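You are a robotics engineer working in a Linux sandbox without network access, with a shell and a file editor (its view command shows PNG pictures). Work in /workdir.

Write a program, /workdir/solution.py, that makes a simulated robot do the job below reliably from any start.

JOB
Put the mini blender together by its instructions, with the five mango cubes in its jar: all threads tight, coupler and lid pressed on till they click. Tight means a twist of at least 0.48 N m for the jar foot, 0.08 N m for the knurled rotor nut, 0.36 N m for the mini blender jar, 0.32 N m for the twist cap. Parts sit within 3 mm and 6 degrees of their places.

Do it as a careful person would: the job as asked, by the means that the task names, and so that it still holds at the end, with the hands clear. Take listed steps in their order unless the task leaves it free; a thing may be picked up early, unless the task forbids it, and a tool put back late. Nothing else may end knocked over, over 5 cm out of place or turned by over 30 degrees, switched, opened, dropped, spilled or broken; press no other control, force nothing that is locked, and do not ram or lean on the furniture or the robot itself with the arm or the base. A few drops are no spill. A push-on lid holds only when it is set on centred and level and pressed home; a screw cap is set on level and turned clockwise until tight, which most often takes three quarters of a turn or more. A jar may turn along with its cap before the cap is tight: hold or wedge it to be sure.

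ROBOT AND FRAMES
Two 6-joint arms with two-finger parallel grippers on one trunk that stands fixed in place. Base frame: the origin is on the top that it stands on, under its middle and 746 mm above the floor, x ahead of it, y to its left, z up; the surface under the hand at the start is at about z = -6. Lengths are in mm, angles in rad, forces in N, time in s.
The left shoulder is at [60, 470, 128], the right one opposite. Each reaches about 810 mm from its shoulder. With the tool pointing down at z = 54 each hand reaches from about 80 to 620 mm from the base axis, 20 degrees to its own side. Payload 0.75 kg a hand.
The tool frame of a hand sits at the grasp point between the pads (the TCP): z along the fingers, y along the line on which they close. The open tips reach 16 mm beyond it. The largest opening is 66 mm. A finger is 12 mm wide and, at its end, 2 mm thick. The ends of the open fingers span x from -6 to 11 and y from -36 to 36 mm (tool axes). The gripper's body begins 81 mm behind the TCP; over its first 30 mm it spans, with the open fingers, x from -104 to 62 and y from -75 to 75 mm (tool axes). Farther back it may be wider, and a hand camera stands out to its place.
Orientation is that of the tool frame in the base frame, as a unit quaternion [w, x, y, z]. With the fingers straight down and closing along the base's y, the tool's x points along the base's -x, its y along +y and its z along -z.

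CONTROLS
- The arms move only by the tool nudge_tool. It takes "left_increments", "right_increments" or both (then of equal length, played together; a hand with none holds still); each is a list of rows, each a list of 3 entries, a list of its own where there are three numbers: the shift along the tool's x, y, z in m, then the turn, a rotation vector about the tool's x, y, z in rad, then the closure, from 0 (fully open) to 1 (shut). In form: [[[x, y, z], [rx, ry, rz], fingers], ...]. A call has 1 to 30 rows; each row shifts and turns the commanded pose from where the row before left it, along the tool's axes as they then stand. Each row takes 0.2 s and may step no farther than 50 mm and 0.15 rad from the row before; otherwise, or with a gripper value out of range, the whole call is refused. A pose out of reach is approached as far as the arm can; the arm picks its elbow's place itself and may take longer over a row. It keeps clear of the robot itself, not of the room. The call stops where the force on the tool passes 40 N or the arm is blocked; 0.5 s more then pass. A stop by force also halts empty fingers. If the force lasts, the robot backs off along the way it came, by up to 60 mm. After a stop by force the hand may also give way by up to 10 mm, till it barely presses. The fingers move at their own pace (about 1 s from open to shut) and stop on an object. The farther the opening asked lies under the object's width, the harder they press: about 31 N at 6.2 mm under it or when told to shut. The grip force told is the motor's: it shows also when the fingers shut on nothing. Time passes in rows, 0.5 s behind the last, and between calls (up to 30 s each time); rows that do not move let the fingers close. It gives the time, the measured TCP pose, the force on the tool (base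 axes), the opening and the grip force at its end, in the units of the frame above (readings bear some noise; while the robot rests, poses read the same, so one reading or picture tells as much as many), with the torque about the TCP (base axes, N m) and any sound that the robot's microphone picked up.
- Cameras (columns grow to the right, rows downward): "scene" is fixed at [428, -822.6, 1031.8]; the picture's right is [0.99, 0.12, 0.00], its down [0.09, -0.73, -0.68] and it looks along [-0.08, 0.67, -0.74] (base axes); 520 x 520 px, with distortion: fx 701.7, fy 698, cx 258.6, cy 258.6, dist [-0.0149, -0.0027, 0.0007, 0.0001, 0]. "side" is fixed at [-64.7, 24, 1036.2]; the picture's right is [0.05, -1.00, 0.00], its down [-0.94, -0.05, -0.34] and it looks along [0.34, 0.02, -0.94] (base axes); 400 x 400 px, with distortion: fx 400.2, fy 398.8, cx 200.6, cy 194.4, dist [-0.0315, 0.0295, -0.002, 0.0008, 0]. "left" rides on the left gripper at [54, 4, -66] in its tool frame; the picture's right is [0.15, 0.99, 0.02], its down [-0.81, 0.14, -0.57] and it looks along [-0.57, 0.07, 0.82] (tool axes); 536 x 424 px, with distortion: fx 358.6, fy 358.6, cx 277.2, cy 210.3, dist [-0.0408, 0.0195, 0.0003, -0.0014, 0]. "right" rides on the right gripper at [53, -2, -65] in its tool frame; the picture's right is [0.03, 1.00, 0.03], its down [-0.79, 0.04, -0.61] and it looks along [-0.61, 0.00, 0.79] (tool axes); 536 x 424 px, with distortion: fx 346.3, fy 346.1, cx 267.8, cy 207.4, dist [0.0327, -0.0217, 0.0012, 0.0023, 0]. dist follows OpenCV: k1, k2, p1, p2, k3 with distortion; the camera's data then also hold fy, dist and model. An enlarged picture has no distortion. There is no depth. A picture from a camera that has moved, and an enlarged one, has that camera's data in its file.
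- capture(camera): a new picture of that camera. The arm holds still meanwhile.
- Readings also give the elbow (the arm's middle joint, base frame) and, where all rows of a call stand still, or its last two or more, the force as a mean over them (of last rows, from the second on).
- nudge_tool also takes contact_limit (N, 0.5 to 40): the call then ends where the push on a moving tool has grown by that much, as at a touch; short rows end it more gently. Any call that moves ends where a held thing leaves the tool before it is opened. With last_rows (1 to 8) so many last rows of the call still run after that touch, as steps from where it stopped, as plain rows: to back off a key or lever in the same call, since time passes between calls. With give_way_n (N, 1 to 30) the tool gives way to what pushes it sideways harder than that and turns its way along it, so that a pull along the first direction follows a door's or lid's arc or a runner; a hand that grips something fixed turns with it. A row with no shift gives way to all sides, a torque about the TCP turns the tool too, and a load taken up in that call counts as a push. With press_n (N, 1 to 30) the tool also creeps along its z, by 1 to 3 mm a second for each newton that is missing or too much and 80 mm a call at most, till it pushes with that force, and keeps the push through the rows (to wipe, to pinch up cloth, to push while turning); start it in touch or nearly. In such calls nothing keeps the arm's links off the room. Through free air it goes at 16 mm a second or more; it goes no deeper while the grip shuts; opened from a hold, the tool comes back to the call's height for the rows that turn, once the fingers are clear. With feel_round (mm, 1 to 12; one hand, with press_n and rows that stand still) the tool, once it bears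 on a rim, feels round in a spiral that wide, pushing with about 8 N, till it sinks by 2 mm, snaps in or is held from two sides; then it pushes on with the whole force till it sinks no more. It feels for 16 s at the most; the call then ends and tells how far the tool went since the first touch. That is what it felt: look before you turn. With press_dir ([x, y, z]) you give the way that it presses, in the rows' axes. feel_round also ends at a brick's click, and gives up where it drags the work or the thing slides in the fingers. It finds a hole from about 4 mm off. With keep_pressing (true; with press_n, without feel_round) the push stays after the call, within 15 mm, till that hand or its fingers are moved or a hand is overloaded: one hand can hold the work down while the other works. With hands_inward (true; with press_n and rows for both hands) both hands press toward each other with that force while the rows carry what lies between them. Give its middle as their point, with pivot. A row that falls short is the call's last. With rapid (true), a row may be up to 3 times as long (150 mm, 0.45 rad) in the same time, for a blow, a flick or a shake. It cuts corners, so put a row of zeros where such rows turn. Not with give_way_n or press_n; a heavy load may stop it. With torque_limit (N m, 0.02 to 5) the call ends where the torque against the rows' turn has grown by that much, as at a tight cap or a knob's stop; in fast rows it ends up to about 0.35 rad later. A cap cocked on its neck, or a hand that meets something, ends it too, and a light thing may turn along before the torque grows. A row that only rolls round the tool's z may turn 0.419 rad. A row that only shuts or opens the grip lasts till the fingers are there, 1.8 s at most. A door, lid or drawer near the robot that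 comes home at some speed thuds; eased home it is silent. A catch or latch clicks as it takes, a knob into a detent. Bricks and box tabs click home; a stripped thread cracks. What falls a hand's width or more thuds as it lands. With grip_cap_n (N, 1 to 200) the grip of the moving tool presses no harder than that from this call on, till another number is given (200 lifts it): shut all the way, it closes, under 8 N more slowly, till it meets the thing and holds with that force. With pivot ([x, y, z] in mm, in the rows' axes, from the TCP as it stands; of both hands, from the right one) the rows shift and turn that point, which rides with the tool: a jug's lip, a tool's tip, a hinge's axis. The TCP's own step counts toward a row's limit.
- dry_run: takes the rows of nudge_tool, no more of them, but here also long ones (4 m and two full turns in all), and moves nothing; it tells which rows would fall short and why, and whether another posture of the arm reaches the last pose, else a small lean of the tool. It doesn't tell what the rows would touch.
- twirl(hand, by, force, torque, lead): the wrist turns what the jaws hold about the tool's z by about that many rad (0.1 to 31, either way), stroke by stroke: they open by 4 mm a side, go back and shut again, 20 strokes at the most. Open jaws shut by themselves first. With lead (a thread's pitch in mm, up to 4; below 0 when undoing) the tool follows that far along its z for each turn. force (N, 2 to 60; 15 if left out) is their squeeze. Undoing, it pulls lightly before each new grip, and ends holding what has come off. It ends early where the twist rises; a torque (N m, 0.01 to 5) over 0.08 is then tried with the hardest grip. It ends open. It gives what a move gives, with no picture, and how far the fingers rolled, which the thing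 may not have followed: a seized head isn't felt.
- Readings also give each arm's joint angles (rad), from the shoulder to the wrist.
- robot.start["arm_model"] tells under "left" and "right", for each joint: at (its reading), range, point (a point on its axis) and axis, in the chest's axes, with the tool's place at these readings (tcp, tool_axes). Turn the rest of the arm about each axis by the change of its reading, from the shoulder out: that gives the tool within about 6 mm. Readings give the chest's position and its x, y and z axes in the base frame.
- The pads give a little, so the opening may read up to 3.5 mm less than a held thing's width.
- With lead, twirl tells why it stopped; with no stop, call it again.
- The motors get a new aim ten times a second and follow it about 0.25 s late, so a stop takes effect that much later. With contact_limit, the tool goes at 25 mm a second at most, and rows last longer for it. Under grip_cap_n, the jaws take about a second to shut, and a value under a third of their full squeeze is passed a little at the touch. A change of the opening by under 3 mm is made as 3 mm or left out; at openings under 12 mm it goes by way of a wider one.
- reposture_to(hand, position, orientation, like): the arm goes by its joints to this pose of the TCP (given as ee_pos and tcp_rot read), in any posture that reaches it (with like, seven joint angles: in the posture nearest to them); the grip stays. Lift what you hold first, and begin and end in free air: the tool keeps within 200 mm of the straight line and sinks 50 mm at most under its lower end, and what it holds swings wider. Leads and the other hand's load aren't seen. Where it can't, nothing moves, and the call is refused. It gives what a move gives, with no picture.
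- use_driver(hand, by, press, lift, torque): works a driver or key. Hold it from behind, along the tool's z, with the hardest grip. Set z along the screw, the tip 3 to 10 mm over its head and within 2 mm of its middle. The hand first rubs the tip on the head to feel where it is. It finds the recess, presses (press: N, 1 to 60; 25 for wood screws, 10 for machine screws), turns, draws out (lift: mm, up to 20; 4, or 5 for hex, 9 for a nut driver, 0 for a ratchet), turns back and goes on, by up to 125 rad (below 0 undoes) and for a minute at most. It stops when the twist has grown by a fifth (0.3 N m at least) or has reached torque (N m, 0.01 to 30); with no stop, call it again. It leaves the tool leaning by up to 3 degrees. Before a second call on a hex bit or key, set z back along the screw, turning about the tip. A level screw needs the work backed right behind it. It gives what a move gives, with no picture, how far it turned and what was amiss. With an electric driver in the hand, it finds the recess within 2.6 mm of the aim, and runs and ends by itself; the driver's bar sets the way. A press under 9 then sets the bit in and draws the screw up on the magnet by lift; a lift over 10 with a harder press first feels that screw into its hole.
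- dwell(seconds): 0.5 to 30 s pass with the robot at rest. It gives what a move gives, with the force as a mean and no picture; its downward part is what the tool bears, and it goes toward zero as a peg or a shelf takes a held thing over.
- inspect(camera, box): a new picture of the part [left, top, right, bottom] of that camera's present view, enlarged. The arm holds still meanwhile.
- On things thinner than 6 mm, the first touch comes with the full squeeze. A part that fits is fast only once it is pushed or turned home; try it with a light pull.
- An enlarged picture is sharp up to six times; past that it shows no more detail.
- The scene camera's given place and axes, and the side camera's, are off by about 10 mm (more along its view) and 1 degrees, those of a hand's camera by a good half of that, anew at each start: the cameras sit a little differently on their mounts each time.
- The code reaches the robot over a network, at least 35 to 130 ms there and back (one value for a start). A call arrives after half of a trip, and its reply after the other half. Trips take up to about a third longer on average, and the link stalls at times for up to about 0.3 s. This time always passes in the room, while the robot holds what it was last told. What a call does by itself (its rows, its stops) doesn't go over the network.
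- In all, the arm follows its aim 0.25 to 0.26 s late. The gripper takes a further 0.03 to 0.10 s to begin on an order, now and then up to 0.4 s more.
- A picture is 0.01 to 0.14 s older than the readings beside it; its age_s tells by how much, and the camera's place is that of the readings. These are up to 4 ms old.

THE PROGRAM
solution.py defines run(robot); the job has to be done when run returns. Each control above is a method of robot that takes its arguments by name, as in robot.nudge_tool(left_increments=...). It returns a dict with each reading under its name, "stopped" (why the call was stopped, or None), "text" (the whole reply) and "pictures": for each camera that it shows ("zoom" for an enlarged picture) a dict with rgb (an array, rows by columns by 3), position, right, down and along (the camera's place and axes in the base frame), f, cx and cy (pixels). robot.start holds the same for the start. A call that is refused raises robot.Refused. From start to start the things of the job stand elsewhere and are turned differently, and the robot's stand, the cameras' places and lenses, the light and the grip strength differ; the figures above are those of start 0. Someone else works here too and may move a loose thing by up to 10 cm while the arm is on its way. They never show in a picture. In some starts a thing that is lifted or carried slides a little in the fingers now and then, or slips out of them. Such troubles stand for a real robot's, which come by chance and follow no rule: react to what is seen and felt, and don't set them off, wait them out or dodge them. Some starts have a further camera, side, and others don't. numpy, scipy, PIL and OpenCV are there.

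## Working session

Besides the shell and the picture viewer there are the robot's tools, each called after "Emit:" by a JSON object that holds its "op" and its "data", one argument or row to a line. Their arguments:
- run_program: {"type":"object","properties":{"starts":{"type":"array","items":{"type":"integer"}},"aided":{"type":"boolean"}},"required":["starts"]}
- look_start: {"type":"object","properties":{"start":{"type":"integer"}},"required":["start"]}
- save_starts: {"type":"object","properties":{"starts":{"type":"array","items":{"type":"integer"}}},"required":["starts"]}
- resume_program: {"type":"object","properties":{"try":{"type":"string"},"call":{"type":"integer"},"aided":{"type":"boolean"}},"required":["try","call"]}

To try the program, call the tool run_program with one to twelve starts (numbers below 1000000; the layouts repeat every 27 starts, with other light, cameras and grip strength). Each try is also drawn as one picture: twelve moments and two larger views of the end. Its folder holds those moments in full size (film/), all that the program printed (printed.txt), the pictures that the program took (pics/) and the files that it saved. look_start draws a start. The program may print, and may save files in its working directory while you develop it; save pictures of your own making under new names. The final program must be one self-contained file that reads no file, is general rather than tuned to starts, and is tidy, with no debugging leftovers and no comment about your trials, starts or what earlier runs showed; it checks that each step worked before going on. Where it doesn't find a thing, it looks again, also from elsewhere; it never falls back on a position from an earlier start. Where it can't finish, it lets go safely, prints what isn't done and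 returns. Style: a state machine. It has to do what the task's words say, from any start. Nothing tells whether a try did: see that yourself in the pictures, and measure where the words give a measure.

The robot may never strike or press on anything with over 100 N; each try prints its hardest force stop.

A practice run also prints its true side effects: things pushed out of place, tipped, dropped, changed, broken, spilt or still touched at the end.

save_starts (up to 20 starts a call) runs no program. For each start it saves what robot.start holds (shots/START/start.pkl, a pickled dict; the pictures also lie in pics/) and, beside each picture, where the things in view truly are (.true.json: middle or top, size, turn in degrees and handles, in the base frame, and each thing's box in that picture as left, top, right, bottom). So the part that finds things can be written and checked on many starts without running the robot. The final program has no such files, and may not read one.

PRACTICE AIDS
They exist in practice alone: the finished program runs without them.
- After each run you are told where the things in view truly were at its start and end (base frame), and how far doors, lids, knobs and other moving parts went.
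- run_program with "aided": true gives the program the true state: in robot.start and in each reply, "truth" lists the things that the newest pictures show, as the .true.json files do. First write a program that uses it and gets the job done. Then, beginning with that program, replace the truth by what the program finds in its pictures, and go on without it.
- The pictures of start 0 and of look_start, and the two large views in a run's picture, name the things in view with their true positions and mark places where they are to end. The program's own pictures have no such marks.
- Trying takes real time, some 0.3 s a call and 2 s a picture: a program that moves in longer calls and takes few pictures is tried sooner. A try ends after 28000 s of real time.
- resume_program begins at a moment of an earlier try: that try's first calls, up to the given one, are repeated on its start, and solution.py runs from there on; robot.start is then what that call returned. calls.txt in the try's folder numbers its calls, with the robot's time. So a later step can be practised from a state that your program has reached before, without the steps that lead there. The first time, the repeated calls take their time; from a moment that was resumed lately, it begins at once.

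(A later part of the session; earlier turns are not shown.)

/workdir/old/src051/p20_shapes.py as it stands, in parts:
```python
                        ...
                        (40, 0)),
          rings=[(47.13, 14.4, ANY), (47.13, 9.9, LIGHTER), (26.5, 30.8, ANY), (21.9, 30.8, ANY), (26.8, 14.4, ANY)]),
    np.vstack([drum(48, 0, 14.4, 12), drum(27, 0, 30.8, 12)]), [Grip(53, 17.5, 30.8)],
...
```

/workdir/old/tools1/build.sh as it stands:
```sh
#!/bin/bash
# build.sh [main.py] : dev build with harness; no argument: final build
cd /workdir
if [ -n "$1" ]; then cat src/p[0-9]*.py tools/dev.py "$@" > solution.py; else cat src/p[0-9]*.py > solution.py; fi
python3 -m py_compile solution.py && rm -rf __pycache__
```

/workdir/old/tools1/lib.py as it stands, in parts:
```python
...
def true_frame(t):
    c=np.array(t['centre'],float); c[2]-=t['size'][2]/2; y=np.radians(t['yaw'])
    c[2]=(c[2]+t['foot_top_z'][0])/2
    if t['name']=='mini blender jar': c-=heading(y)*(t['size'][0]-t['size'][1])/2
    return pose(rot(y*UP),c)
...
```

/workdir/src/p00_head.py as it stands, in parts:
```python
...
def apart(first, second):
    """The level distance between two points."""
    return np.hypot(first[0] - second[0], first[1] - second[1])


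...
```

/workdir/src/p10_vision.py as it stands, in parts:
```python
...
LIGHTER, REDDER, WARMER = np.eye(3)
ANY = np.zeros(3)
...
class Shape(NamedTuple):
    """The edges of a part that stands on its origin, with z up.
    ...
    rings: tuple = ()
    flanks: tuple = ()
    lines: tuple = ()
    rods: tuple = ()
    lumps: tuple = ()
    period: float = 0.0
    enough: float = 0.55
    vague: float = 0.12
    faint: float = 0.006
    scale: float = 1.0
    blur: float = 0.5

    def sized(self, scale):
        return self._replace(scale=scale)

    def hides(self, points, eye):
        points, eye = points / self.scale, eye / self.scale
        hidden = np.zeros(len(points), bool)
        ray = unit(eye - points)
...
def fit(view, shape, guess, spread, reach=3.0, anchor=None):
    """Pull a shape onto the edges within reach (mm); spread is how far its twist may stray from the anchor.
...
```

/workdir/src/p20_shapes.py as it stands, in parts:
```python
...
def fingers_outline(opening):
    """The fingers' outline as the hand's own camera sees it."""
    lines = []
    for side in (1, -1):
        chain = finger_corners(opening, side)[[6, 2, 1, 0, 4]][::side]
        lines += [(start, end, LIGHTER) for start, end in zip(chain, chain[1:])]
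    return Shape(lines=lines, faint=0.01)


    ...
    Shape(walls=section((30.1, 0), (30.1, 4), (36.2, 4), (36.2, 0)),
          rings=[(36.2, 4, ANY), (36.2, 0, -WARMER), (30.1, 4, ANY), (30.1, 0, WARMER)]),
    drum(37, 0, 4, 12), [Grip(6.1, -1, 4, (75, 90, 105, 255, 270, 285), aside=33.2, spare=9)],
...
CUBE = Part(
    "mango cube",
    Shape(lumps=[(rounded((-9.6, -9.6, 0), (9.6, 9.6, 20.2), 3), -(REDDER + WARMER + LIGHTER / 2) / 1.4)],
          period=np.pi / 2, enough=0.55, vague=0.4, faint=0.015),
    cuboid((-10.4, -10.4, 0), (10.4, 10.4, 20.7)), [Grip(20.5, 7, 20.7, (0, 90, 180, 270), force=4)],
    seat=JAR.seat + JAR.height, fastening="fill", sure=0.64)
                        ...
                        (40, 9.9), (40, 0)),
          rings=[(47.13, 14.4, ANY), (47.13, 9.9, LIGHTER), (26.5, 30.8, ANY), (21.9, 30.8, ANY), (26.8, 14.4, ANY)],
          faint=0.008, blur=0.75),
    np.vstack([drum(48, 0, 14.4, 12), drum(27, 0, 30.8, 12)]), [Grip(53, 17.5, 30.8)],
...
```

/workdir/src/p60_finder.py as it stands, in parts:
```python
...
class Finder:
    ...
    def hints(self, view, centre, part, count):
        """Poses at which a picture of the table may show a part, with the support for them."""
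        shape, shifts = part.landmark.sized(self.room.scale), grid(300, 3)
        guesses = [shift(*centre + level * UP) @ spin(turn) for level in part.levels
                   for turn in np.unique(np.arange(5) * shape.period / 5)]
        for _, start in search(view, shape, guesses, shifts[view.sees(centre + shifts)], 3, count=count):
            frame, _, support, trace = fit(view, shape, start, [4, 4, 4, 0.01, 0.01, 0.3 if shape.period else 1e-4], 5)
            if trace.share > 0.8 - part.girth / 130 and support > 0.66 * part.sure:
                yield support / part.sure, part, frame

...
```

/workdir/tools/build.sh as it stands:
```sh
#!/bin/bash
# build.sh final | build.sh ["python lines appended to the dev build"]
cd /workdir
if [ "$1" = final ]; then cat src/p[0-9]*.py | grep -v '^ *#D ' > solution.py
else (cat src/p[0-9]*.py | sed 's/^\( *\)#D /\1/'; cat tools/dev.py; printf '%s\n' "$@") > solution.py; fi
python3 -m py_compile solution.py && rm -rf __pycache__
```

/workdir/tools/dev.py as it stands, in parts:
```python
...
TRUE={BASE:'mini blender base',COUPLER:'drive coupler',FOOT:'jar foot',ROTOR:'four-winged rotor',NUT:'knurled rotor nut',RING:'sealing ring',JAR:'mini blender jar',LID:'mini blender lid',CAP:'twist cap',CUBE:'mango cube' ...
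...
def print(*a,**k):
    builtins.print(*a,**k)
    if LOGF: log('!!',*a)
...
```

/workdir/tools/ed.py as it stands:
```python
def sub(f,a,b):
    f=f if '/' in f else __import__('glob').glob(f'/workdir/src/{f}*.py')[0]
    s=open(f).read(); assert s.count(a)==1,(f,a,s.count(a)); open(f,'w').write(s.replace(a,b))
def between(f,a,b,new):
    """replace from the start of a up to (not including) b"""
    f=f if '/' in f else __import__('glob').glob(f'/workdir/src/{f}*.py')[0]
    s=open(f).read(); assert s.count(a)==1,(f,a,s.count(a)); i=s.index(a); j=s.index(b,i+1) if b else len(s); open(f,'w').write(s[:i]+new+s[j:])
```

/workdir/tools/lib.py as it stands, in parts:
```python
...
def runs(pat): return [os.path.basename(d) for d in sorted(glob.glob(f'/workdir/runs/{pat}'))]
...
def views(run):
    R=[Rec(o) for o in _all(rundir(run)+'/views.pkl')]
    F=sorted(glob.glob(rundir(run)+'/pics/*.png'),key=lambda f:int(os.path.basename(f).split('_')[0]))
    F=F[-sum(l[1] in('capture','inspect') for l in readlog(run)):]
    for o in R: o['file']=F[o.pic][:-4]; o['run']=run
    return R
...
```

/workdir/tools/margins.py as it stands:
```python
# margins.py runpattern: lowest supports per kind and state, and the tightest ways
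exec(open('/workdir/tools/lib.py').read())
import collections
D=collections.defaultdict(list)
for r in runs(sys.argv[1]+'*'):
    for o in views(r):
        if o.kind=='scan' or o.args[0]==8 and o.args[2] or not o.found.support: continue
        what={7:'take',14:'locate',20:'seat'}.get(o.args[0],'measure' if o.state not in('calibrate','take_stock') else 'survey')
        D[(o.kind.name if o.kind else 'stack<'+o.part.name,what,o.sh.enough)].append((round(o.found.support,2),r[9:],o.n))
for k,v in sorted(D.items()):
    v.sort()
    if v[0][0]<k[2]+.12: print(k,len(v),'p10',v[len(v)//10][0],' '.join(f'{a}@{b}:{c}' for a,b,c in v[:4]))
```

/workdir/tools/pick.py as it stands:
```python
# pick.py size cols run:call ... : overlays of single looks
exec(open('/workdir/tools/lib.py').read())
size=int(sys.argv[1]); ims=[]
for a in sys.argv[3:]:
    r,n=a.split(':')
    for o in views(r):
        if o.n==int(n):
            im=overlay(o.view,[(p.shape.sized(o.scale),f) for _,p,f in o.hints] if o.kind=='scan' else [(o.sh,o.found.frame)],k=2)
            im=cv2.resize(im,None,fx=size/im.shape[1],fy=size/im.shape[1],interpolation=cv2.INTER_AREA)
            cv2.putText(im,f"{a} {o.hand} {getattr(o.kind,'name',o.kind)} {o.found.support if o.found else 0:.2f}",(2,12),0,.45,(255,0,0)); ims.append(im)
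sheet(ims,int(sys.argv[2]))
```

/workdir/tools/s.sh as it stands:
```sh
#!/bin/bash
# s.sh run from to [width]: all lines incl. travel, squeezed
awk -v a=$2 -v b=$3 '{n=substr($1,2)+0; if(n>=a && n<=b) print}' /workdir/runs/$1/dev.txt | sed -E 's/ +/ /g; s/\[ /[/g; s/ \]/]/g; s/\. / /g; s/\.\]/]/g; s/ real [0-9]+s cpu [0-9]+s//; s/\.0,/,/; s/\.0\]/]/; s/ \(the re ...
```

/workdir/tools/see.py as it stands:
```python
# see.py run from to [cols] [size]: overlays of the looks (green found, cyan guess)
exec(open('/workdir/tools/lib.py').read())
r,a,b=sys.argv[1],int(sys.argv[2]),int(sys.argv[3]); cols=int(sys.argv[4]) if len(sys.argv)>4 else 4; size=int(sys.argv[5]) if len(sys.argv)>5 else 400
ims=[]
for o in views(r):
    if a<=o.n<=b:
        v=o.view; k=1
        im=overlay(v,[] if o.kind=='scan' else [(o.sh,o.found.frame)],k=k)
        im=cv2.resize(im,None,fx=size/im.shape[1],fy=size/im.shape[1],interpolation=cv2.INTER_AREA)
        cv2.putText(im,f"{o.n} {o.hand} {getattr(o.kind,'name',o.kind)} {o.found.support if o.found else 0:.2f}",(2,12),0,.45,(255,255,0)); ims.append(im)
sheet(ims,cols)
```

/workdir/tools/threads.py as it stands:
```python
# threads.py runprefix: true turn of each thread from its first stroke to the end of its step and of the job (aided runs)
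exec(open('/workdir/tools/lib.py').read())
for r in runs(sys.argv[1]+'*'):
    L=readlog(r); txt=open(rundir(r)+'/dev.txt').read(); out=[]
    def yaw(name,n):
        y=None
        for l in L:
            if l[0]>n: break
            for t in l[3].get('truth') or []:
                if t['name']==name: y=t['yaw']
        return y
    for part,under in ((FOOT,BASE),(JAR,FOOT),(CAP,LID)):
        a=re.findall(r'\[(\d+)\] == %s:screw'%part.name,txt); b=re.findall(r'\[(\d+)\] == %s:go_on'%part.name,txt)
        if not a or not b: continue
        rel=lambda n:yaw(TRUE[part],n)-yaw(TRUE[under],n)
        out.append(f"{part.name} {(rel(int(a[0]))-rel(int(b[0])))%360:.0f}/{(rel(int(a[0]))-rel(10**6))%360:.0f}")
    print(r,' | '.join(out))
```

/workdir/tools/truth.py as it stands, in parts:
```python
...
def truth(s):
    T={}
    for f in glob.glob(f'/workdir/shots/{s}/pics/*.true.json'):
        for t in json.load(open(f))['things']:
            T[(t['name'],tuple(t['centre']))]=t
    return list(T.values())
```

```bash
cd /workdir && cat > /tmp/e.py <<'E'
exec(open('/workdir/tools/ed.py').read())
sub('p10','faint: float = 0.006','faint: float = 0.008')
sub('p10','blur: float = 0.5','blur: float = 1.0')
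sub('p20','''(26.8, 14.4, ANY)],
          faint=0.008, blur=0.75),''','''(26.8, 14.4, ANY)]),''')
sub('p20','Shape(lines=lines, faint=0.01)','Shape(lines=lines, faint=0.01, blur=0.5)')
sub('p20','vague=0.4, faint=0.015)','vague=0.4, faint=0.015, blur=0.5)')
sub('p20','(30.1, 0, WARMER)]),','(30.1, 0, WARMER)], enough=0.5),')
sub('p60','part.landmark.sized(self.room.scale), grid','part.landmark._replace(scale=self.room.scale, blur=0.5), grid')
E
python3 /tmp/e.py; cat > /tmp/a.py <<'E'
exec(open('/workdir/tools/lib.py').read())
import collections
D=collections.defaultdict(list)
for r in runs('053*'):
    for o in views(r):
        if o.kind=='scan' and o.state=='take_stock':
            v=o.view
            for s,p,f in o.hints:
                if p is not CUBE and TRUE[p] in o.truth and apart(true_frame(o.truth[TRUE[p]])[:3,3],f[:3,3])<18:
                    sh=p.landmark._replace(scale=o.scale,blur=.5)
                    D[p].append((s*p.sure,fit(v,sh,f,[4,4,4,.01,.01,.3 if sh.period else 1e-4],5)[2]))
for p,v in D.items(): print(p.name,len(v),'need',round(.66*p.sure,2),np.sort(v,axis=0)[:4].T.tolist().__repr__()[:0],np.sort(v,axis=0)[:4].T[1],np.median(v,0))
E
python3 /tmp/a.py; tools/build.sh
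```

```text
jar 12 need 0.33  [0.53 0.63 0.64 0.64] [0.68 0.67]
coupler 12 need 0.5  [0.81 0.82 0.84 0.84] [0.85 0.85]
jar foot 23 need 0.43  [0.53 0.54 0.57 0.59] [0.61 0.61]
rotor nut 12 need 0.46  [0.49 0.55 0.55 0.65] [0.69 0.72]
sealing ring 24 need 0.43  [0.66 0.67 0.67 0.68] [0.77 0.79]
rotor 12 need 0.48  [0.54 0.6  0.61 0.63] [0.82 0.82]
twist cap 13 need 0.36  [0.53 0.69 0.7  0.72] [0.79 0.77]
lid 27 need 0.43  [0.34 0.36 0.38 0.4 ] [0.65 0.79]
```

```bash
cd /workdir && sed -i 's/support > 0.66 \* part.sure/support > 0.6 * part.sure/' src/p60_finder.py && tools/build.sh
```

```text
(no output)
```

Emit:
{"op": "run_program", "data": {
  "starts": [42,48,50,54,55,57,58,60,64,73,78,80],
  "aided": true
}}

```text
start 42: the program ran to its end; ended at 1777 s after 973 calls; force stops 0; side effects: none; picture: runs/054_start42/film.png
truly, at the start (base frame, mm): mini blender base middle [353.0, -34.0, 42.0], turned 81.0 degrees; four-winged rotor middle [266.0, 348.0, 4.0], turned 105.0 degrees; sealing ring middle [416.0, 317.0, 23.0], turned 87.0 degrees; mango cube middle [263.0, 259.0, 7.0], turned 126.0 degrees; mango cube middle [219.0, -306.0, 15.0], turned -61.0 degrees; mango cube middle [270.0, -331.0, 15.0], turned 28.0 degrees; mango cube middle [277.0, -279.0, 15.0], turned 60.0 degrees; mango cube middle [123.0, -300.0, 3.0], turned 14.0 degrees; drive coupler middle [205.0, 200.0, 4.0], turned -34.0 degrees; jar foot middle [367.0, 229.0, 22.0], turned -151.0 degrees; knurled rotor nut middle [221.0, -356.0, 12.0], turned 54.0 degrees; mini blender jar middle [382.0, -221.0, 63.0], turned -88.0 degrees; mini blender lid middle [260.0, -200.0, 12.0], turned -89.0 degrees; twist cap middle [404.0, -335.0, 10.0], turned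 -150.0 degrees; blender parts tray middle [327.0, 277.0, 7.0], turned -102.0 degrees; mini blender leaflet middle [594.0, -22.0, 125.0], turned -93.0 degrees
truly, at the end (base frame, mm): mini blender base middle [360.0, -45.0, 42.0], turned 70.0 degrees; four-winged rotor middle [359.0, -46.0, 116.0], turned -134.0 degrees; sealing ring middle [360.0, -45.0, 107.0], turned -124.0 degrees; mango cube middle [361.0, -66.0, 118.0], turned 42.0 degrees; mango cube middle [340.0, -47.0, 125.0], turned -76.0 degrees; mango cube middle [382.0, -45.0, 120.0], turned 29.0 degrees; mango cube middle [357.0, -23.0, 119.0], turned 72.0 degrees; mango cube middle [371.0, -24.0, 135.0], turned 5.0 degrees; drive coupler middle [360.0, -45.0, 88.0], turned 124.0 degrees; jar foot middle [360.0, -45.0, 106.0], turned -10.0 degrees; knurled rotor nut middle [360.0, -45.0, 133.0], turned 171.0 degrees; mini blender jar middle [344.0, -57.0, 176.0], turned -143.0 degrees; mini blender lid middle [360.0, -45.0, 249.0], turned 51.0 degrees; twist cap middle [360.0, -45.0, 269.0], turned -147.0 degrees; small fruit board middle [269.0, -316.0, 0.0], turned 94.0 degrees; blender parts tray middle [327.0, 277.0, 7.0], turned -102.0 degrees
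mango cube, pick: it is not where it was
The blender is together.

start 48: the program ran to its end; ended at 1354 s after 722 calls; force stops 0; side effects: none; picture: runs/054_start48/film.png
truly, at the start (base frame, mm): mini blender base middle [412.0, 37.0, 45.0], turned 66.0 degrees; four-winged rotor middle [284.0, 425.0, 9.0], turned -120.0 degrees; sealing ring middle [450.0, 387.0, 28.0], turned 84.0 degrees; mango cube middle [291.0, 345.0, 11.0], turned -114.0 degrees; mango cube middle [350.0, -279.0, 19.0], turned -34.0 degrees; mango cube middle [323.0, -222.0, 19.0], turned 9.0 degrees; mango cube middle [303.0, -259.0, 19.0], turned -173.0 degrees; mango cube middle [190.0, -234.0, 7.0], turned 23.0 degrees; drive coupler middle [261.0, 252.0, 8.0], turned -166.0 degrees; jar foot middle [447.0, 269.0, 26.0], turned -29.0 degrees; knurled rotor nut middle [357.0, -234.0, 16.0], turned -7.0 degrees; mini blender jar middle [464.0, -137.0, 65.0], turned 99.0 degrees; mini blender lid middle [302.0, -134.0, 16.0], turned -126.0 degrees; twist cap middle [443.0, -275.0, 14.0], turned -7.0 degrees; blender parts tray middle [367.0, 336.0, 11.0], turned -96.0 degrees; blender jar tray middle [367.0, -191.0, 3.0], turned -89.0 degrees
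truly, at the end (base frame, mm): mini blender base middle [410.0, 37.0, 45.0], turned 65.0 degrees; four-winged rotor middle [410.0, 37.0, 116.0], turned -81.0 degrees; sealing ring middle [413.0, 37.0, 118.0], turned -43.0 degrees; mango cube middle [290.0, 345.0, 11.0], turned -114.0 degrees; mango cube middle [351.0, -279.0, 19.0], turned -34.0 degrees; mango cube middle [324.0, -222.0, 19.0], turned 9.0 degrees; mango cube middle [303.0, -259.0, 19.0], turned -173.0 degrees; mango cube middle [190.0, -234.0, 7.0], turned 23.0 degrees; drive coupler middle [410.0, 37.0, 89.0], turned -50.0 degrees; jar foot middle [410.0, 37.0, 106.0], turned 92.0 degrees; knurled rotor nut middle [410.0, 37.0, 132.0], turned -105.0 degrees; mini blender jar middle [465.0, -137.0, 65.0], turned 99.0 degrees; mini blender lid middle [302.0, -134.0, 16.0], turned -126.0 degrees; twist cap middle [444.0, -275.0, 14.0], turned -7.0 degrees; ripe mango bottle middle [280.0, -588.0, 68.0], turned -94.0 degrees; blender parts tray middle [367.0, 337.0, 11.0], turned -96.0 degrees
sealing ring, check: it does not sit right
sealing ring, check: it does not sit right
sealing ring, check: it does not sit right
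sealing ring, check: it does not sit right
sealing ring, check: it does not sit right
sealing ring, check: it does not sit right
sealing ring, check: it does not sit right
sealing ring, check: it does not sit right
sealing ring, check: it does not sit right
sealing ring, check: it does not sit right
Not done: sealing ring, jar, mango cube, mango cube, mango cube, mango cube, mango cube, lid, twist cap

start 50: the program ran to its end; ended at 1699 s after 969 calls; force stops 0; side effects: none; picture: runs/054_start50/film.png
truly, at the start (base frame, mm): mini blender base middle [379.0, 25.0, 47.0], turned -20.0 degrees; four-winged rotor middle [352.0, 334.0, 10.0], turned -26.0 degrees; sealing ring middle [467.0, 309.0, 28.0], turned 80.0 degrees; mango cube middle [353.0, -287.0, 20.0], turned 66.0 degrees; mango cube middle [301.0, -288.0, 20.0], turned -49.0 degrees; mango cube middle [359.0, 247.0, 13.0], turned -150.0 degrees; mango cube middle [299.0, -332.0, 20.0], turned -94.0 degrees; mango cube middle [138.0, -322.0, 9.0], turned -142.0 degrees; drive coupler middle [291.0, 193.0, 10.0], turned 67.0 degrees; jar foot middle [440.0, 191.0, 28.0], turned 64.0 degrees; knurled rotor nut middle [355.0, -330.0, 18.0], turned 108.0 degrees; mini blender jar middle [411.0, -213.0, 68.0], turned -78.0 degrees; mini blender lid middle [287.0, -179.0, 18.0], turned 145.0 degrees; twist cap middle [419.0, -326.0, 16.0], turned -138.0 degrees; small fruit board middle [286.0, -308.0, 6.0], turned -88.0 degrees; blender jar tray middle [338.0, -261.0, 5.0], turned -95.0 degrees
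truly, at the end (base frame, mm): mini blender base middle [359.0, 17.0, 47.0], turned -45.0 degrees; four-winged rotor middle [359.0, 17.0, 120.0], turned 43.0 degrees; sealing ring middle [359.0, 17.0, 111.0], turned -146.0 degrees; mango cube middle [380.0, 13.0, 123.0], turned -1.0 degrees; mango cube middle [381.0, 26.0, 138.0], turned -119.0 degrees; mango cube middle [361.0, -5.0, 125.0], turned 179.0 degrees; mango cube middle [339.0, 19.0, 121.0], turned 50.0 degrees; mango cube middle [359.0, 37.0, 129.0], turned -104.0 degrees; drive coupler middle [359.0, 17.0, 92.0], turned -21.0 degrees; jar foot middle [359.0, 17.0, 110.0], turned 174.0 degrees; knurled rotor nut middle [359.0, 17.0, 136.0], turned -17.0 degrees; mini blender jar middle [363.0, 36.0, 178.0], turned 80.0 degrees; mini blender lid middle [359.0, 17.0, 250.0], turned -89.0 degrees; twist cap middle [359.0, 17.0, 269.0], turned -56.0 degrees; small fruit board middle [286.0, -308.0, 6.0], turned -88.0 degrees; green mango bottle middle [305.0, -622.0, 77.0], turned 13.0 degrees
The blender is together.

start 54: the program ran to its end; ended at 2023 s after 1073 calls; force stops 0; side effects: none; picture: runs/054_start54/film.png
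truly, at the start (base frame, mm): mini blender base middle [422.0, 70.0, 44.0], turned 29.0 degrees; four-winged rotor middle [278.0, 427.0, 6.0], turned -37.0 degrees; sealing ring middle [397.0, 428.0, 24.0], turned 96.0 degrees; mango cube middle [245.0, -271.0, 17.0], turned 174.0 degrees; mango cube middle [261.0, -228.0, 17.0], turned -22.0 degrees; mango cube middle [324.0, -269.0, 17.0], turned -99.0 degrees; mango cube middle [320.0, -225.0, 17.0], turned 128.0 degrees; mango cube middle [175.0, -216.0, 5.0], turned -157.0 degrees; drive coupler middle [233.0, 281.0, 6.0], turned 69.0 degrees; jar foot middle [385.0, 316.0, 24.0], turned 12.0 degrees; knurled rotor nut middle [267.0, 364.0, 6.0], turned -156.0 degrees; mini blender jar middle [442.0, -147.0, 65.0], turned -53.0 degrees; mini blender lid middle [290.0, -126.0, 14.0], turned -42.0 degrees; twist cap middle [440.0, -245.0, 12.0], turned -26.0 degrees; blender jar tray middle [358.0, -182.0, 1.0], turned -89.0 degrees; small fruit board middle [310.0, -244.0, 2.0], turned 91.0 degrees
truly, at the end (base frame, mm): mini blender base middle [421.0, 68.0, 44.0], turned 26.0 degrees; four-winged rotor middle [421.0, 68.0, 118.0], turned 27.0 degrees; sealing ring middle [420.0, 68.0, 109.0], turned -106.0 degrees; mango cube middle [436.0, 85.0, 137.0], turned 168.0 degrees; mango cube middle [424.0, 87.0, 120.0], turned 10.0 degrees; mango cube middle [408.0, 88.0, 138.0], turned -55.0 degrees; mango cube middle [437.0, 58.0, 125.0], turned -108.0 degrees; mango cube middle [401.0, 76.0, 121.0], turned -40.0 degrees; drive coupler middle [421.0, 68.0, 90.0], turned 172.0 degrees; jar foot middle [421.0, 68.0, 108.0], turned 127.0 degrees; knurled rotor nut middle [421.0, 68.0, 135.0], turned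 -46.0 degrees; mini blender jar middle [418.0, 88.0, 178.0], turned 98.0 degrees; mini blender lid middle [421.0, 68.0, 251.0], turned -127.0 degrees; twist cap middle [421.0, 68.0, 271.0], turned 8.0 degrees; blender parts tray middle [330.0, 363.0, 8.0], turned -84.0 degrees; green mango bottle middle [403.0, -551.0, 64.0], turned 48.0 degrees
twist cap, regrip: no hand gets at it
The blender is together.

start 55: the program ran to its end; ended at 1850 s after 1062 calls; force stops 1, the hardest at 40 N; side effects: none; picture: runs/054_start55/film.png
truly, at the start (base frame, mm): mini blender base middle [315.0, 88.0, 43.0], turned 100.0 degrees; four-winged rotor middle [282.0, 394.0, 7.0], turned -156.0 degrees; sealing ring middle [429.0, 393.0, 24.0], turned 77.0 degrees; mango cube middle [279.0, -289.0, 17.0], turned -31.0 degrees; mango cube middle [315.0, 331.0, 9.0], turned 89.0 degrees; mango cube middle [326.0, -282.0, 17.0], turned -90.0 degrees; mango cube middle [280.0, -250.0, 17.0], turned -104.0 degrees; mango cube middle [152.0, -254.0, 5.0], turned 67.0 degrees; drive coupler middle [270.0, 253.0, 7.0], turned 90.0 degrees; jar foot middle [436.0, 268.0, 24.0], turned 10.0 degrees; knurled rotor nut middle [340.0, -232.0, 15.0], turned 108.0 degrees; mini blender jar middle [450.0, -186.0, 63.0], turned 136.0 degrees; mini blender lid middle [294.0, -135.0, 14.0], turned -166.0 degrees; twist cap middle [448.0, -309.0, 12.0], turned 149.0 degrees; small fruit board middle [320.0, -270.0, 3.0], turned 89.0 degrees; blender jar tray middle [366.0, -203.0, 2.0], turned -91.0 degrees
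truly, at the end (base frame, mm): mini blender base middle [309.0, 102.0, 43.0], turned 82.0 degrees; four-winged rotor middle [309.0, 103.0, 114.0], turned 75.0 degrees; sealing ring middle [309.0, 102.0, 105.0], turned 48.0 degrees; mango cube middle [322.0, 116.0, 129.0], turned 145.0 degrees; mango cube middle [289.0, 100.0, 117.0], turned 94.0 degrees; mango cube middle [309.0, 81.0, 131.0], turned 15.0 degrees; mango cube middle [329.0, 117.0, 148.0], turned -117.0 degrees; mango cube middle [320.0, 86.0, 116.0], turned -141.0 degrees; drive coupler middle [309.0, 102.0, 87.0], turned -163.0 degrees; jar foot middle [309.0, 102.0, 104.0], turned -162.0 degrees; knurled rotor nut middle [309.0, 102.0, 130.0], turned 147.0 degrees; mini blender jar middle [319.0, 87.0, 171.0], turned -56.0 degrees; mini blender lid middle [309.0, 102.0, 241.0], turned 104.0 degrees; twist cap middle [309.0, 102.0, 260.0], turned 7.0 degrees; blender parts tray middle [353.0, 338.0, 9.0], turned -91.0 degrees; small fruit board middle [320.0, -270.0, 3.0], turned 89.0 degrees
rotor, lower: it does not go in
mango cube, pick: it is not where it was
twist cap, screw: there is no clear way
twist cap, screw: stopped in row 27 (right hand): the force on the tool passed its limit at 40 N (the readings are from after the stop) (hand on the other arm); the commanded pose is now the measured one
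twist cap, screw: there is no clear way
twist cap, screw: there is no clear way
twist cap, screw: there is no clear way
The blender is together.

start 57: the program ran to its end; ended at 1740 s after 975 calls; force stops 0; side effects: none; picture: runs/054_start57/film.png
truly, at the start (base frame, mm): mini blender base middle [307.0, -11.0, 47.0], turned -145.0 degrees; four-winged rotor middle [330.0, 305.0, 10.0], turned -21.0 degrees; sealing ring middle [460.0, 300.0, 28.0], turned -99.0 degrees; mango cube middle [208.0, -372.0, 20.0], turned 134.0 degrees; mango cube middle [213.0, -319.0, 20.0], turned -100.0 degrees; mango cube middle [250.0, -325.0, 20.0], turned 141.0 degrees; mango cube middle [346.0, 231.0, 13.0], turned 60.0 degrees; mango cube middle [133.0, -294.0, 9.0], turned -112.0 degrees; drive coupler middle [278.0, 179.0, 10.0], turned -81.0 degrees; jar foot middle [444.0, 185.0, 28.0], turned -114.0 degrees; knurled rotor nut middle [268.0, -369.0, 18.0], turned 135.0 degrees; mini blender jar middle [414.0, -250.0, 68.0], turned -54.0 degrees; mini blender lid middle [253.0, -227.0, 18.0], turned 175.0 degrees; twist cap middle [410.0, -371.0, 16.0], turned 161.0 degrees; blender jar tray middle [318.0, -279.0, 5.0], turned -95.0 degrees; blender parts tray middle [381.0, 252.0, 12.0], turned -95.0 degrees
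truly, at the end (base frame, mm): mini blender base middle [296.0, -5.0, 47.0], turned -148.0 degrees; four-winged rotor middle [296.0, -6.0, 119.0], turned -72.0 degrees; sealing ring middle [296.0, -5.0, 110.0], turned 89.0 degrees; mango cube middle [307.0, 12.0, 123.0], turned 167.0 degrees; mango cube middle [296.0, -25.0, 136.0], turned -22.0 degrees; mango cube middle [282.0, -21.0, 120.0], turned 50.0 degrees; mango cube middle [316.0, -13.0, 121.0], turned 78.0 degrees; mango cube middle [317.0, 8.0, 143.0], turned -145.0 degrees; drive coupler middle [296.0, -5.0, 92.0], turned 64.0 degrees; jar foot middle [296.0, -5.0, 109.0], turned 157.0 degrees; knurled rotor nut middle [296.0, -5.0, 135.0], turned 39.0 degrees; mini blender jar middle [291.0, -23.0, 177.0], turned -108.0 degrees; mini blender lid middle [296.0, -5.0, 248.0], turned 50.0 degrees; twist cap middle [296.0, -5.0, 267.0], turned -131.0 degrees; small fruit board middle [259.0, -349.0, 6.0], turned 84.0 degrees; blender jar tray middle [319.0, -279.0, 5.0], turned -95.0 degrees
jar foot, lower: it does not go in
rotor nut, lower: it does not go in
The blender is together.

start 58: the program ran to its end; ended at 1594 s after 896 calls; force stops 0; side effects: none; picture: runs/054_start58/film.png
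truly, at the start (base frame, mm): mini blender base middle [367.0, 54.0, 45.0], turned 142.0 degrees; four-winged rotor middle [276.0, 364.0, 9.0], turned 63.0 degrees; sealing ring middle [425.0, 350.0, 27.0], turned 87.0 degrees; mango cube middle [178.0, -322.0, 20.0], turned 114.0 degrees; mango cube middle [190.0, -271.0, 20.0], turned -19.0 degrees; mango cube middle [291.0, 307.0, 12.0], turned 146.0 degrees; mango cube middle [256.0, -261.0, 20.0], turned -109.0 degrees; mango cube middle [111.0, -240.0, 8.0], turned -8.0 degrees; drive coupler middle [260.0, 248.0, 9.0], turned 179.0 degrees; jar foot middle [414.0, 219.0, 26.0], turned 54.0 degrees; knurled rotor nut middle [256.0, -327.0, 18.0], turned 129.0 degrees; mini blender jar middle [381.0, -181.0, 66.0], turned -38.0 degrees; mini blender lid middle [244.0, -162.0, 17.0], turned -122.0 degrees; twist cap middle [367.0, -327.0, 15.0], turned -75.0 degrees; blender jar tray middle [300.0, -233.0, 5.0], turned -93.0 degrees; small fruit board middle [248.0, -296.0, 6.0], turned 87.0 degrees
truly, at the end (base frame, mm): mini blender base middle [353.0, 53.0, 45.0], turned 129.0 degrees; four-winged rotor middle [353.0, 53.0, 116.0], turned -111.0 degrees; sealing ring middle [353.0, 53.0, 107.0], turned -115.0 degrees; mango cube middle [374.0, 47.0, 134.0], turned 164.0 degrees; mango cube middle [358.0, 28.0, 136.0], turned 2.0 degrees; mango cube middle [363.0, 34.0, 118.0], turned -101.0 degrees; mango cube middle [371.0, 67.0, 148.0], turned -100.0 degrees; mango cube middle [362.0, 70.0, 131.0], turned -32.0 degrees; drive coupler middle [353.0, 53.0, 89.0], turned 114.0 degrees; jar foot middle [353.0, 53.0, 107.0], turned -156.0 degrees; knurled rotor nut middle [353.0, 53.0, 132.0], turned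 68.0 degrees; mini blender jar middle [362.0, 36.0, 173.0], turned -62.0 degrees; mini blender lid middle [353.0, 53.0, 243.0], turned 154.0 degrees; twist cap middle [353.0, 53.0, 262.0], turned 35.0 degrees; blender parts tray middle [345.0, 301.0, 11.0], turned -97.0 degrees; small fruit board middle [248.0, -296.0, 6.0], turned 87.0 degrees
The blender is together.

start 60: the program ran to its end; ended at 1552 s after 824 calls; force stops 0; side effects: none; picture: runs/054_start60/film.png
truly, at the start (base frame, mm): mini blender base middle [320.0, 39.0, 39.0], turned -45.0 degrees; four-winged rotor middle [260.0, 377.0, 4.0], turned -42.0 degrees; sealing ring middle [418.0, 368.0, 23.0], turned -85.0 degrees; mango cube middle [217.0, -328.0, 14.0], turned 137.0 degrees; mango cube middle [223.0, -293.0, 14.0], turned 110.0 degrees; mango cube middle [289.0, -336.0, 14.0], turned 76.0 degrees; mango cube middle [293.0, -275.0, 14.0], turned -15.0 degrees; mango cube middle [353.0, -311.0, 14.0], turned 72.0 degrees; drive coupler middle [240.0, 268.0, 4.0], turned -106.0 degrees; jar foot middle [372.0, 259.0, 21.0], turned -3.0 degrees; knurled rotor nut middle [276.0, 333.0, 4.0], turned 126.0 degrees; mini blender jar middle [389.0, -186.0, 59.0], turned 115.0 degrees; mini blender lid middle [255.0, -165.0, 11.0], turned -62.0 degrees; twist cap middle [401.0, -297.0, 9.0], turned 79.0 degrees; blender jar tray middle [331.0, -236.0, -1.0], turned -88.0 degrees; small fruit board middle [284.0, -302.0, 0.0], turned 92.0 degrees
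truly, at the end (base frame, mm): mini blender base middle [325.0, 39.0, 39.0], turned -50.0 degrees; four-winged rotor middle [324.0, 39.0, 108.0], turned 39.0 degrees; sealing ring middle [325.0, 38.0, 100.0], turned -105.0 degrees; mango cube middle [343.0, 34.0, 111.0], turned -75.0 degrees; mango cube middle [324.0, 60.0, 112.0], turned 75.0 degrees; mango cube middle [325.0, 19.0, 111.0], turned -98.0 degrees; mango cube middle [336.0, 57.0, 127.0], turned 2.0 degrees; mango cube middle [304.0, 42.0, 110.0], turned 144.0 degrees; drive coupler middle [325.0, 39.0, 82.0], turned 0.0 degrees; jar foot middle [325.0, 39.0, 99.0], turned 113.0 degrees; knurled rotor nut middle [325.0, 39.0, 123.0], turned 149.0 degrees; mini blender jar middle [336.0, 25.0, 164.0], turned -50.0 degrees; mini blender lid middle [325.0, 39.0, 232.0], turned -156.0 degrees; twist cap middle [325.0, 39.0, 251.0], turned 45.0 degrees; blender parts tray middle [333.0, 318.0, 7.0], turned -97.0 degrees; small fruit board middle [284.0, -302.0, 0.0], turned 92.0 degrees
lid, pick: it is not where it was
The blender is together.

start 64: the program ran to its end; ended at 1838 s after 992 calls; force stops 0; side effects: none; picture: runs/054_start64/film.png
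truly, at the start (base frame, mm): mini blender base middle [380.0, 32.0, 45.0], turned -165.0 degrees; four-winged rotor middle [284.0, 363.0, 9.0], turned -84.0 degrees; sealing ring middle [432.0, 362.0, 26.0], turned -82.0 degrees; mango cube middle [262.0, -304.0, 20.0], turned -110.0 degrees; mango cube middle [251.0, -269.0, 20.0], turned 28.0 degrees; mango cube middle [312.0, -313.0, 20.0], turned -131.0 degrees; mango cube middle [324.0, -256.0, 20.0], turned -167.0 degrees; mango cube middle [173.0, -247.0, 8.0], turned 171.0 degrees; drive coupler middle [280.0, 253.0, 9.0], turned 127.0 degrees; jar foot middle [409.0, 235.0, 26.0], turned 165.0 degrees; knurled rotor nut middle [307.0, 277.0, 10.0], turned 174.0 degrees; mini blender jar middle [448.0, -170.0, 65.0], turned -91.0 degrees; mini blender lid middle [290.0, -156.0, 17.0], turned -109.0 degrees; twist cap middle [428.0, -301.0, 15.0], turned -48.0 degrees; mini blender leaflet middle [619.0, 41.0, 125.0], turned -88.0 degrees; small fruit board middle [303.0, -288.0, 6.0], turned 91.0 degrees
truly, at the end (base frame, mm): mini blender base middle [416.0, 62.0, 45.0], turned 141.0 degrees; four-winged rotor middle [415.0, 62.0, 114.0], turned -14.0 degrees; sealing ring middle [415.0, 61.0, 106.0], turned 79.0 degrees; mango cube middle [431.0, 73.0, 116.0], turned -46.0 degrees; mango cube middle [434.0, 68.0, 137.0], turned 27.0 degrees; mango cube middle [401.0, 50.0, 119.0], turned -76.0 degrees; mango cube middle [397.0, 70.0, 134.0], turned 125.0 degrees; mango cube middle [413.0, 81.0, 123.0], turned -162.0 degrees; drive coupler middle [416.0, 62.0, 88.0], turned -135.0 degrees; jar foot middle [416.0, 62.0, 105.0], turned -107.0 degrees; knurled rotor nut middle [416.0, 62.0, 130.0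], turned -39.0 degrees; mini blender jar middle [420.0, 79.0, 170.0], turned 76.0 degrees; mini blender lid middle [416.0, 62.0, 239.0], turned 30.0 degrees; twist cap middle [416.0, 62.0, 257.0], turned 13.0 degrees; small fruit board middle [303.0, -288.0, 6.0], turned 91.0 degrees; blender parts tray middle [359.0, 311.0, 11.0], turned -94.0 degrees
jar, pick: it is not where it was
The blender is together.

start 73: the program ran to its end; ended at 1814 s after 990 calls; force stops 0; side effects: none; picture: runs/054_start73/film.png
truly, at the start (base frame, mm): mini blender base middle [393.0, 46.0, 47.0], turned 123.0 degrees; four-winged rotor middle [336.0, 414.0, 11.0], turned 150.0 degrees; sealing ring middle [460.0, 376.0, 29.0], turned -96.0 degrees; mango cube middle [239.0, -301.0, 22.0], turned 112.0 degrees; mango cube middle [250.0, -258.0, 22.0], turned -62.0 degrees; mango cube middle [297.0, -300.0, 22.0], turned -113.0 degrees; mango cube middle [298.0, -265.0, 22.0], turned 91.0 degrees; mango cube middle [163.0, -280.0, 10.0], turned -149.0 degrees; drive coupler middle [295.0, 253.0, 11.0], turned -41.0 degrees; jar foot middle [444.0, 249.0, 28.0], turned 98.0 degrees; knurled rotor nut middle [313.0, 317.0, 12.0], turned 168.0 degrees; mini blender jar middle [411.0, -195.0, 68.0], turned 116.0 degrees; mini blender lid middle [299.0, -146.0, 19.0], turned -135.0 degrees; twist cap middle [409.0, -309.0, 17.0], turned 5.0 degrees; small fruit board middle [293.0, -277.0, 8.0], turned 80.0 degrees; blender jar tray middle [352.0, -226.0, 7.0], turned -100.0 degrees
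truly, at the end (base frame, mm): mini blender base middle [392.0, 48.0, 47.0], turned 121.0 degrees; four-winged rotor middle [392.0, 47.0, 118.0], turned -101.0 degrees; sealing ring middle [391.0, 49.0, 109.0], turned 69.0 degrees; mango cube middle [409.0, 61.0, 139.0], turned 9.0 degrees; mango cube middle [407.0, 72.0, 155.0], turned -27.0 degrees; mango cube middle [410.0, 55.0, 120.0], turned -71.0 degrees; mango cube middle [386.0, 70.0, 137.0], turned 60.0 degrees; mango cube middle [378.0, 62.0, 120.0], turned 27.0 degrees; drive coupler middle [392.0, 48.0, 91.0], turned -104.0 degrees; jar foot middle [392.0, 48.0, 108.0], turned -125.0 degrees; knurled rotor nut middle [392.0, 48.0, 134.0], turned 43.0 degrees; mini blender jar middle [400.0, 31.0, 175.0], turned -66.0 degrees; mini blender lid middle [392.0, 48.0, 244.0], turned 145.0 degrees; twist cap middle [392.0, 48.0, 263.0], turned -173.0 degrees; blender parts tray middle [383.0, 332.0, 13.0], turned -98.0 degrees; small fruit board middle [293.0, -277.0, 8.0], turned 80.0 degrees
The blender is together.

start 78: the program ran to its end; ended at 1585 s after 853 calls; force stops 0; side effects: none; picture: runs/054_start78/film.png
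truly, at the start (base frame, mm): mini blender base middle [356.0, 20.0, 47.0], turned 53.0 degrees; four-winged rotor middle [268.0, 392.0, 10.0], turned -107.0 degrees; sealing ring middle [427.0, 373.0, 29.0], turned 84.0 degrees; mango cube middle [273.0, -300.0, 20.0], turned 92.0 degrees; mango cube middle [272.0, 300.0, 13.0], turned -132.0 degrees; mango cube middle [320.0, -320.0, 20.0], turned 114.0 degrees; mango cube middle [315.0, -264.0, 20.0], turned -151.0 degrees; mango cube middle [165.0, -270.0, 9.0], turned 180.0 degrees; drive coupler middle [263.0, 223.0, 10.0], turned -163.0 degrees; jar foot middle [432.0, 263.0, 28.0], turned -129.0 degrees; knurled rotor nut middle [283.0, -251.0, 17.0], turned 131.0 degrees; mini blender jar middle [428.0, -180.0, 68.0], turned -61.0 degrees; mini blender lid middle [286.0, -165.0, 17.0], turned -102.0 degrees; twist cap middle [456.0, -290.0, 15.0], turned -175.0 degrees; blender jar tray middle [358.0, -224.0, 4.0], turned -89.0 degrees; small fruit board middle [313.0, -287.0, 5.0], turned 91.0 degrees
truly, at the end (base frame, mm): mini blender base middle [356.0, 20.0, 47.0], turned 53.0 degrees; four-winged rotor middle [355.0, 20.0, 120.0], turned -7.0 degrees; sealing ring middle [356.0, 19.0, 111.0], turned -131.0 degrees; mango cube middle [370.0, 34.0, 123.0], turned 145.0 degrees; mango cube middle [364.0, 1.0, 123.0], turned 172.0 degrees; mango cube middle [373.0, 39.0, 149.0], turned 136.0 degrees; mango cube middle [378.0, 17.0, 139.0], turned -165.0 degrees; mango cube middle [354.0, 41.0, 138.0], turned 170.0 degrees; drive coupler middle [356.0, 20.0, 93.0], turned 120.0 degrees; jar foot middle [356.0, 20.0, 111.0], turned -33.0 degrees; knurled rotor nut middle [356.0, 20.0, 137.0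], turned 146.0 degrees; mini blender jar middle [353.0, 39.0, 180.0], turned 101.0 degrees; mini blender lid middle [356.0, 20.0, 252.0], turned 168.0 degrees; twist cap middle [356.0, 20.0, 272.0], turned -148.0 degrees; blender parts tray middle [347.0, 317.0, 12.0], turned -91.0 degrees; small fruit board middle [313.0, -287.0, 5.0], turned 91.0 degrees
The blender is together.

start 80: the program ran to its end; ended at 1568 s after 862 calls; force stops 0; side effects: none; picture: runs/054_start80/film.png
truly, at the start (base frame, mm): mini blender base middle [326.0, 58.0, 42.0], turned -136.0 degrees; four-winged rotor middle [337.0, 414.0, 6.0], turned 177.0 degrees; sealing ring middle [465.0, 374.0, 25.0], turned 92.0 degrees; mango cube middle [339.0, -241.0, 17.0], turned 96.0 degrees; mango cube middle [318.0, -287.0, 17.0], turned 116.0 degrees; mango cube middle [269.0, -241.0, 17.0], turned 159.0 degrees; mango cube middle [258.0, -295.0, 17.0], turned 37.0 degrees; mango cube middle [137.0, -268.0, 5.0], turned 41.0 degrees; drive coupler middle [258.0, 271.0, 6.0], turned 10.0 degrees; jar foot middle [433.0, 280.0, 23.0], turned -117.0 degrees; knurled rotor nut middle [323.0, 296.0, 7.0], turned -31.0 degrees; mini blender jar middle [416.0, -177.0, 63.0], turned -42.0 degrees; mini blender lid middle [265.0, -166.0, 14.0], turned -80.0 degrees; twist cap middle [410.0, -283.0, 12.0], turned 166.0 degrees; blender jar tray middle [328.0, -217.0, 2.0], turned -94.0 degrees; small fruit board middle [276.0, -279.0, 3.0], turned -88.0 degrees
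truly, at the end (base frame, mm): mini blender base middle [312.0, 65.0, 42.0], turned -158.0 degrees; four-winged rotor middle [312.0, 64.0, 112.0], turned -132.0 degrees; sealing ring middle [312.0, 65.0, 104.0], turned 85.0 degrees; mango cube middle [332.0, 63.0, 117.0], turned 6.0 degrees; mango cube middle [302.0, 84.0, 135.0], turned -31.0 degrees; mango cube middle [326.0, 82.0, 132.0], turned 154.0 degrees; mango cube middle [309.0, 86.0, 114.0], turned 65.0 degrees; mango cube middle [328.0, 48.0, 133.0], turned 37.0 degrees; drive coupler middle [312.0, 65.0, 86.0], turned -67.0 degrees; jar foot middle [312.0, 65.0, 103.0], turned -176.0 degrees; knurled rotor nut middle [312.0, 65.0, 128.0], turned 100.0 degrees; mini blender jar middle [303.0, 81.0, 170.0], turned 119.0 degrees; mini blender lid middle [312.0, 65.0, 239.0], turned -170.0 degrees; twist cap middle [312.0, 65.0, 258.0], turned -154.0 degrees; blender parts tray middle [381.0, 329.0, 9.0], turned -99.0 degrees; small fruit board middle [276.0, -279.0, 3.0], turned -88.0 degrees
The blender is together.
```

```bash
cd /workdir; python3 tools/threads.py 054; n=$(grep "== sealing ring:pick" runs/054_start48/dev.txt | head -1 | sed -E 's/\[([0-9]+).*/\1/'); tools/s.sh 054_start48 $n $((n+45)) 250 | grep -v "travel\|face"; m=$(grep "== sealing ring:check" runs/054_start48/dev.txt | head -1 | sed -E 's/\[([0-9]+).*/\1/'); python3 tools/see.py 054_start48 $((m-4)) $((m+8)) 4 440
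```

```text
054_start42 jar foot 88/90 | jar 275/275 | twist cap 72/72
054_start48 jar foot 89/90
054_start50 jar foot 91/92 | jar 275/274 | twist cap 71/71
054_start54 jar foot 90/90 | jar 275/275 | twist cap 71/71
054_start55 jar foot 85/86 | jar 274/275 | twist cap 73/73
054_start57 jar foot 94/94 | jar 276/275 | twist cap 72/72
054_start58 jar foot 88/88 | jar 275/274 | twist cap 72/72
054_start60 jar foot 91/91 | jar 275/275 | twist cap 71/71
054_start64 jar foot 90/91 | jar 273/274 | twist cap 72/72
054_start73 jar foot 92/92 | jar 273/274 | twist cap 72/72
054_start78 jar foot 91/91 | jar 274/274 | twist cap 72/72
054_start80 jar foot 89/89 | jar 289/289 | twist cap 73/73
[551] located sealing ring at [449.8 386.1 28.2] off [-0.2 -0.9 2.2]
[551] == sealing ring:pick sim 1031s
[551] plan sealing ring left lean 0.0 merit 0.3
[553] seat at [408.8 36.4 -1.6] off [-1.2 -0.6 1.1] 0.88
[556] take sealing ring at [449.8 385.8 27.8] off [-0.2 -1.2 1.8] 0.85
[567] gripped 5.0 6.0 [0.4 0.3 0.7] [0.4 0.4 0.9]
[568] == sealing ring:place sim 1054s
[574] measure sealing ring rel [0.3 1.5 34.4] tilt [0.4 0.1] | moved [0.5 1.4 -0] own [-0.1 0.1 -0.2](0.78) [0.1 0 -0.3](0.89) other [0.8 0.5 1.1](0.98) [1 0.7 0.9](0.87) TRUE [0 1 33.8] yaw -114 tilt 0 base yaw 65 tilt 0 [410, 37]
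[579] measure sealing ring rel [0.1 0.6 21.4] tilt [-0 0.2] | moved [-1 -0.2 1.1] own [-0.8 0.3 1](0.76) [0.5 0.1 -0.8](0.85) other [2.6 2.1 -0.8](0.95) [1.5 1.1 0.1](0.89) TRUE [0 0 20.8] yaw -114 tilt 0 base yaw 65 tilt 0 [410, 37]
[579] == sealing ring:check sim 1069s
[585] unseen right sealing ring 0.47
[586] measure sealing ring rel [-1.1 1.2 -2.8] tilt [2.3 3.1] | moved [-0.4 0.9 -3.4] own [-0 0 -0.1](0.56) [0.1 0 -0.4](0.81) other -- [0.7 0.8 0.8](0.75) TRUE [3 -1 43.8] yaw -113 tilt 0 base yaw 65 tilt 0 [410, 37]
[586] !! sealing ring, check: it does not sit right
[586] == sealing ring:recover sim 1077s
[586] == sealing ring:review sim 1077s
[589] seat at [409.5 36.4 -1.6] off [-0.5 -0.6 1.1] 0.83
[590] >> nudge_tool {'heard': 'thud'}
[591] unseen left sealing ring 0.42
[593] unseen left sealing ring 0.43
[595] unseen left sealing ring 0.38
[595] == sealing ring:find sim 1103s
```

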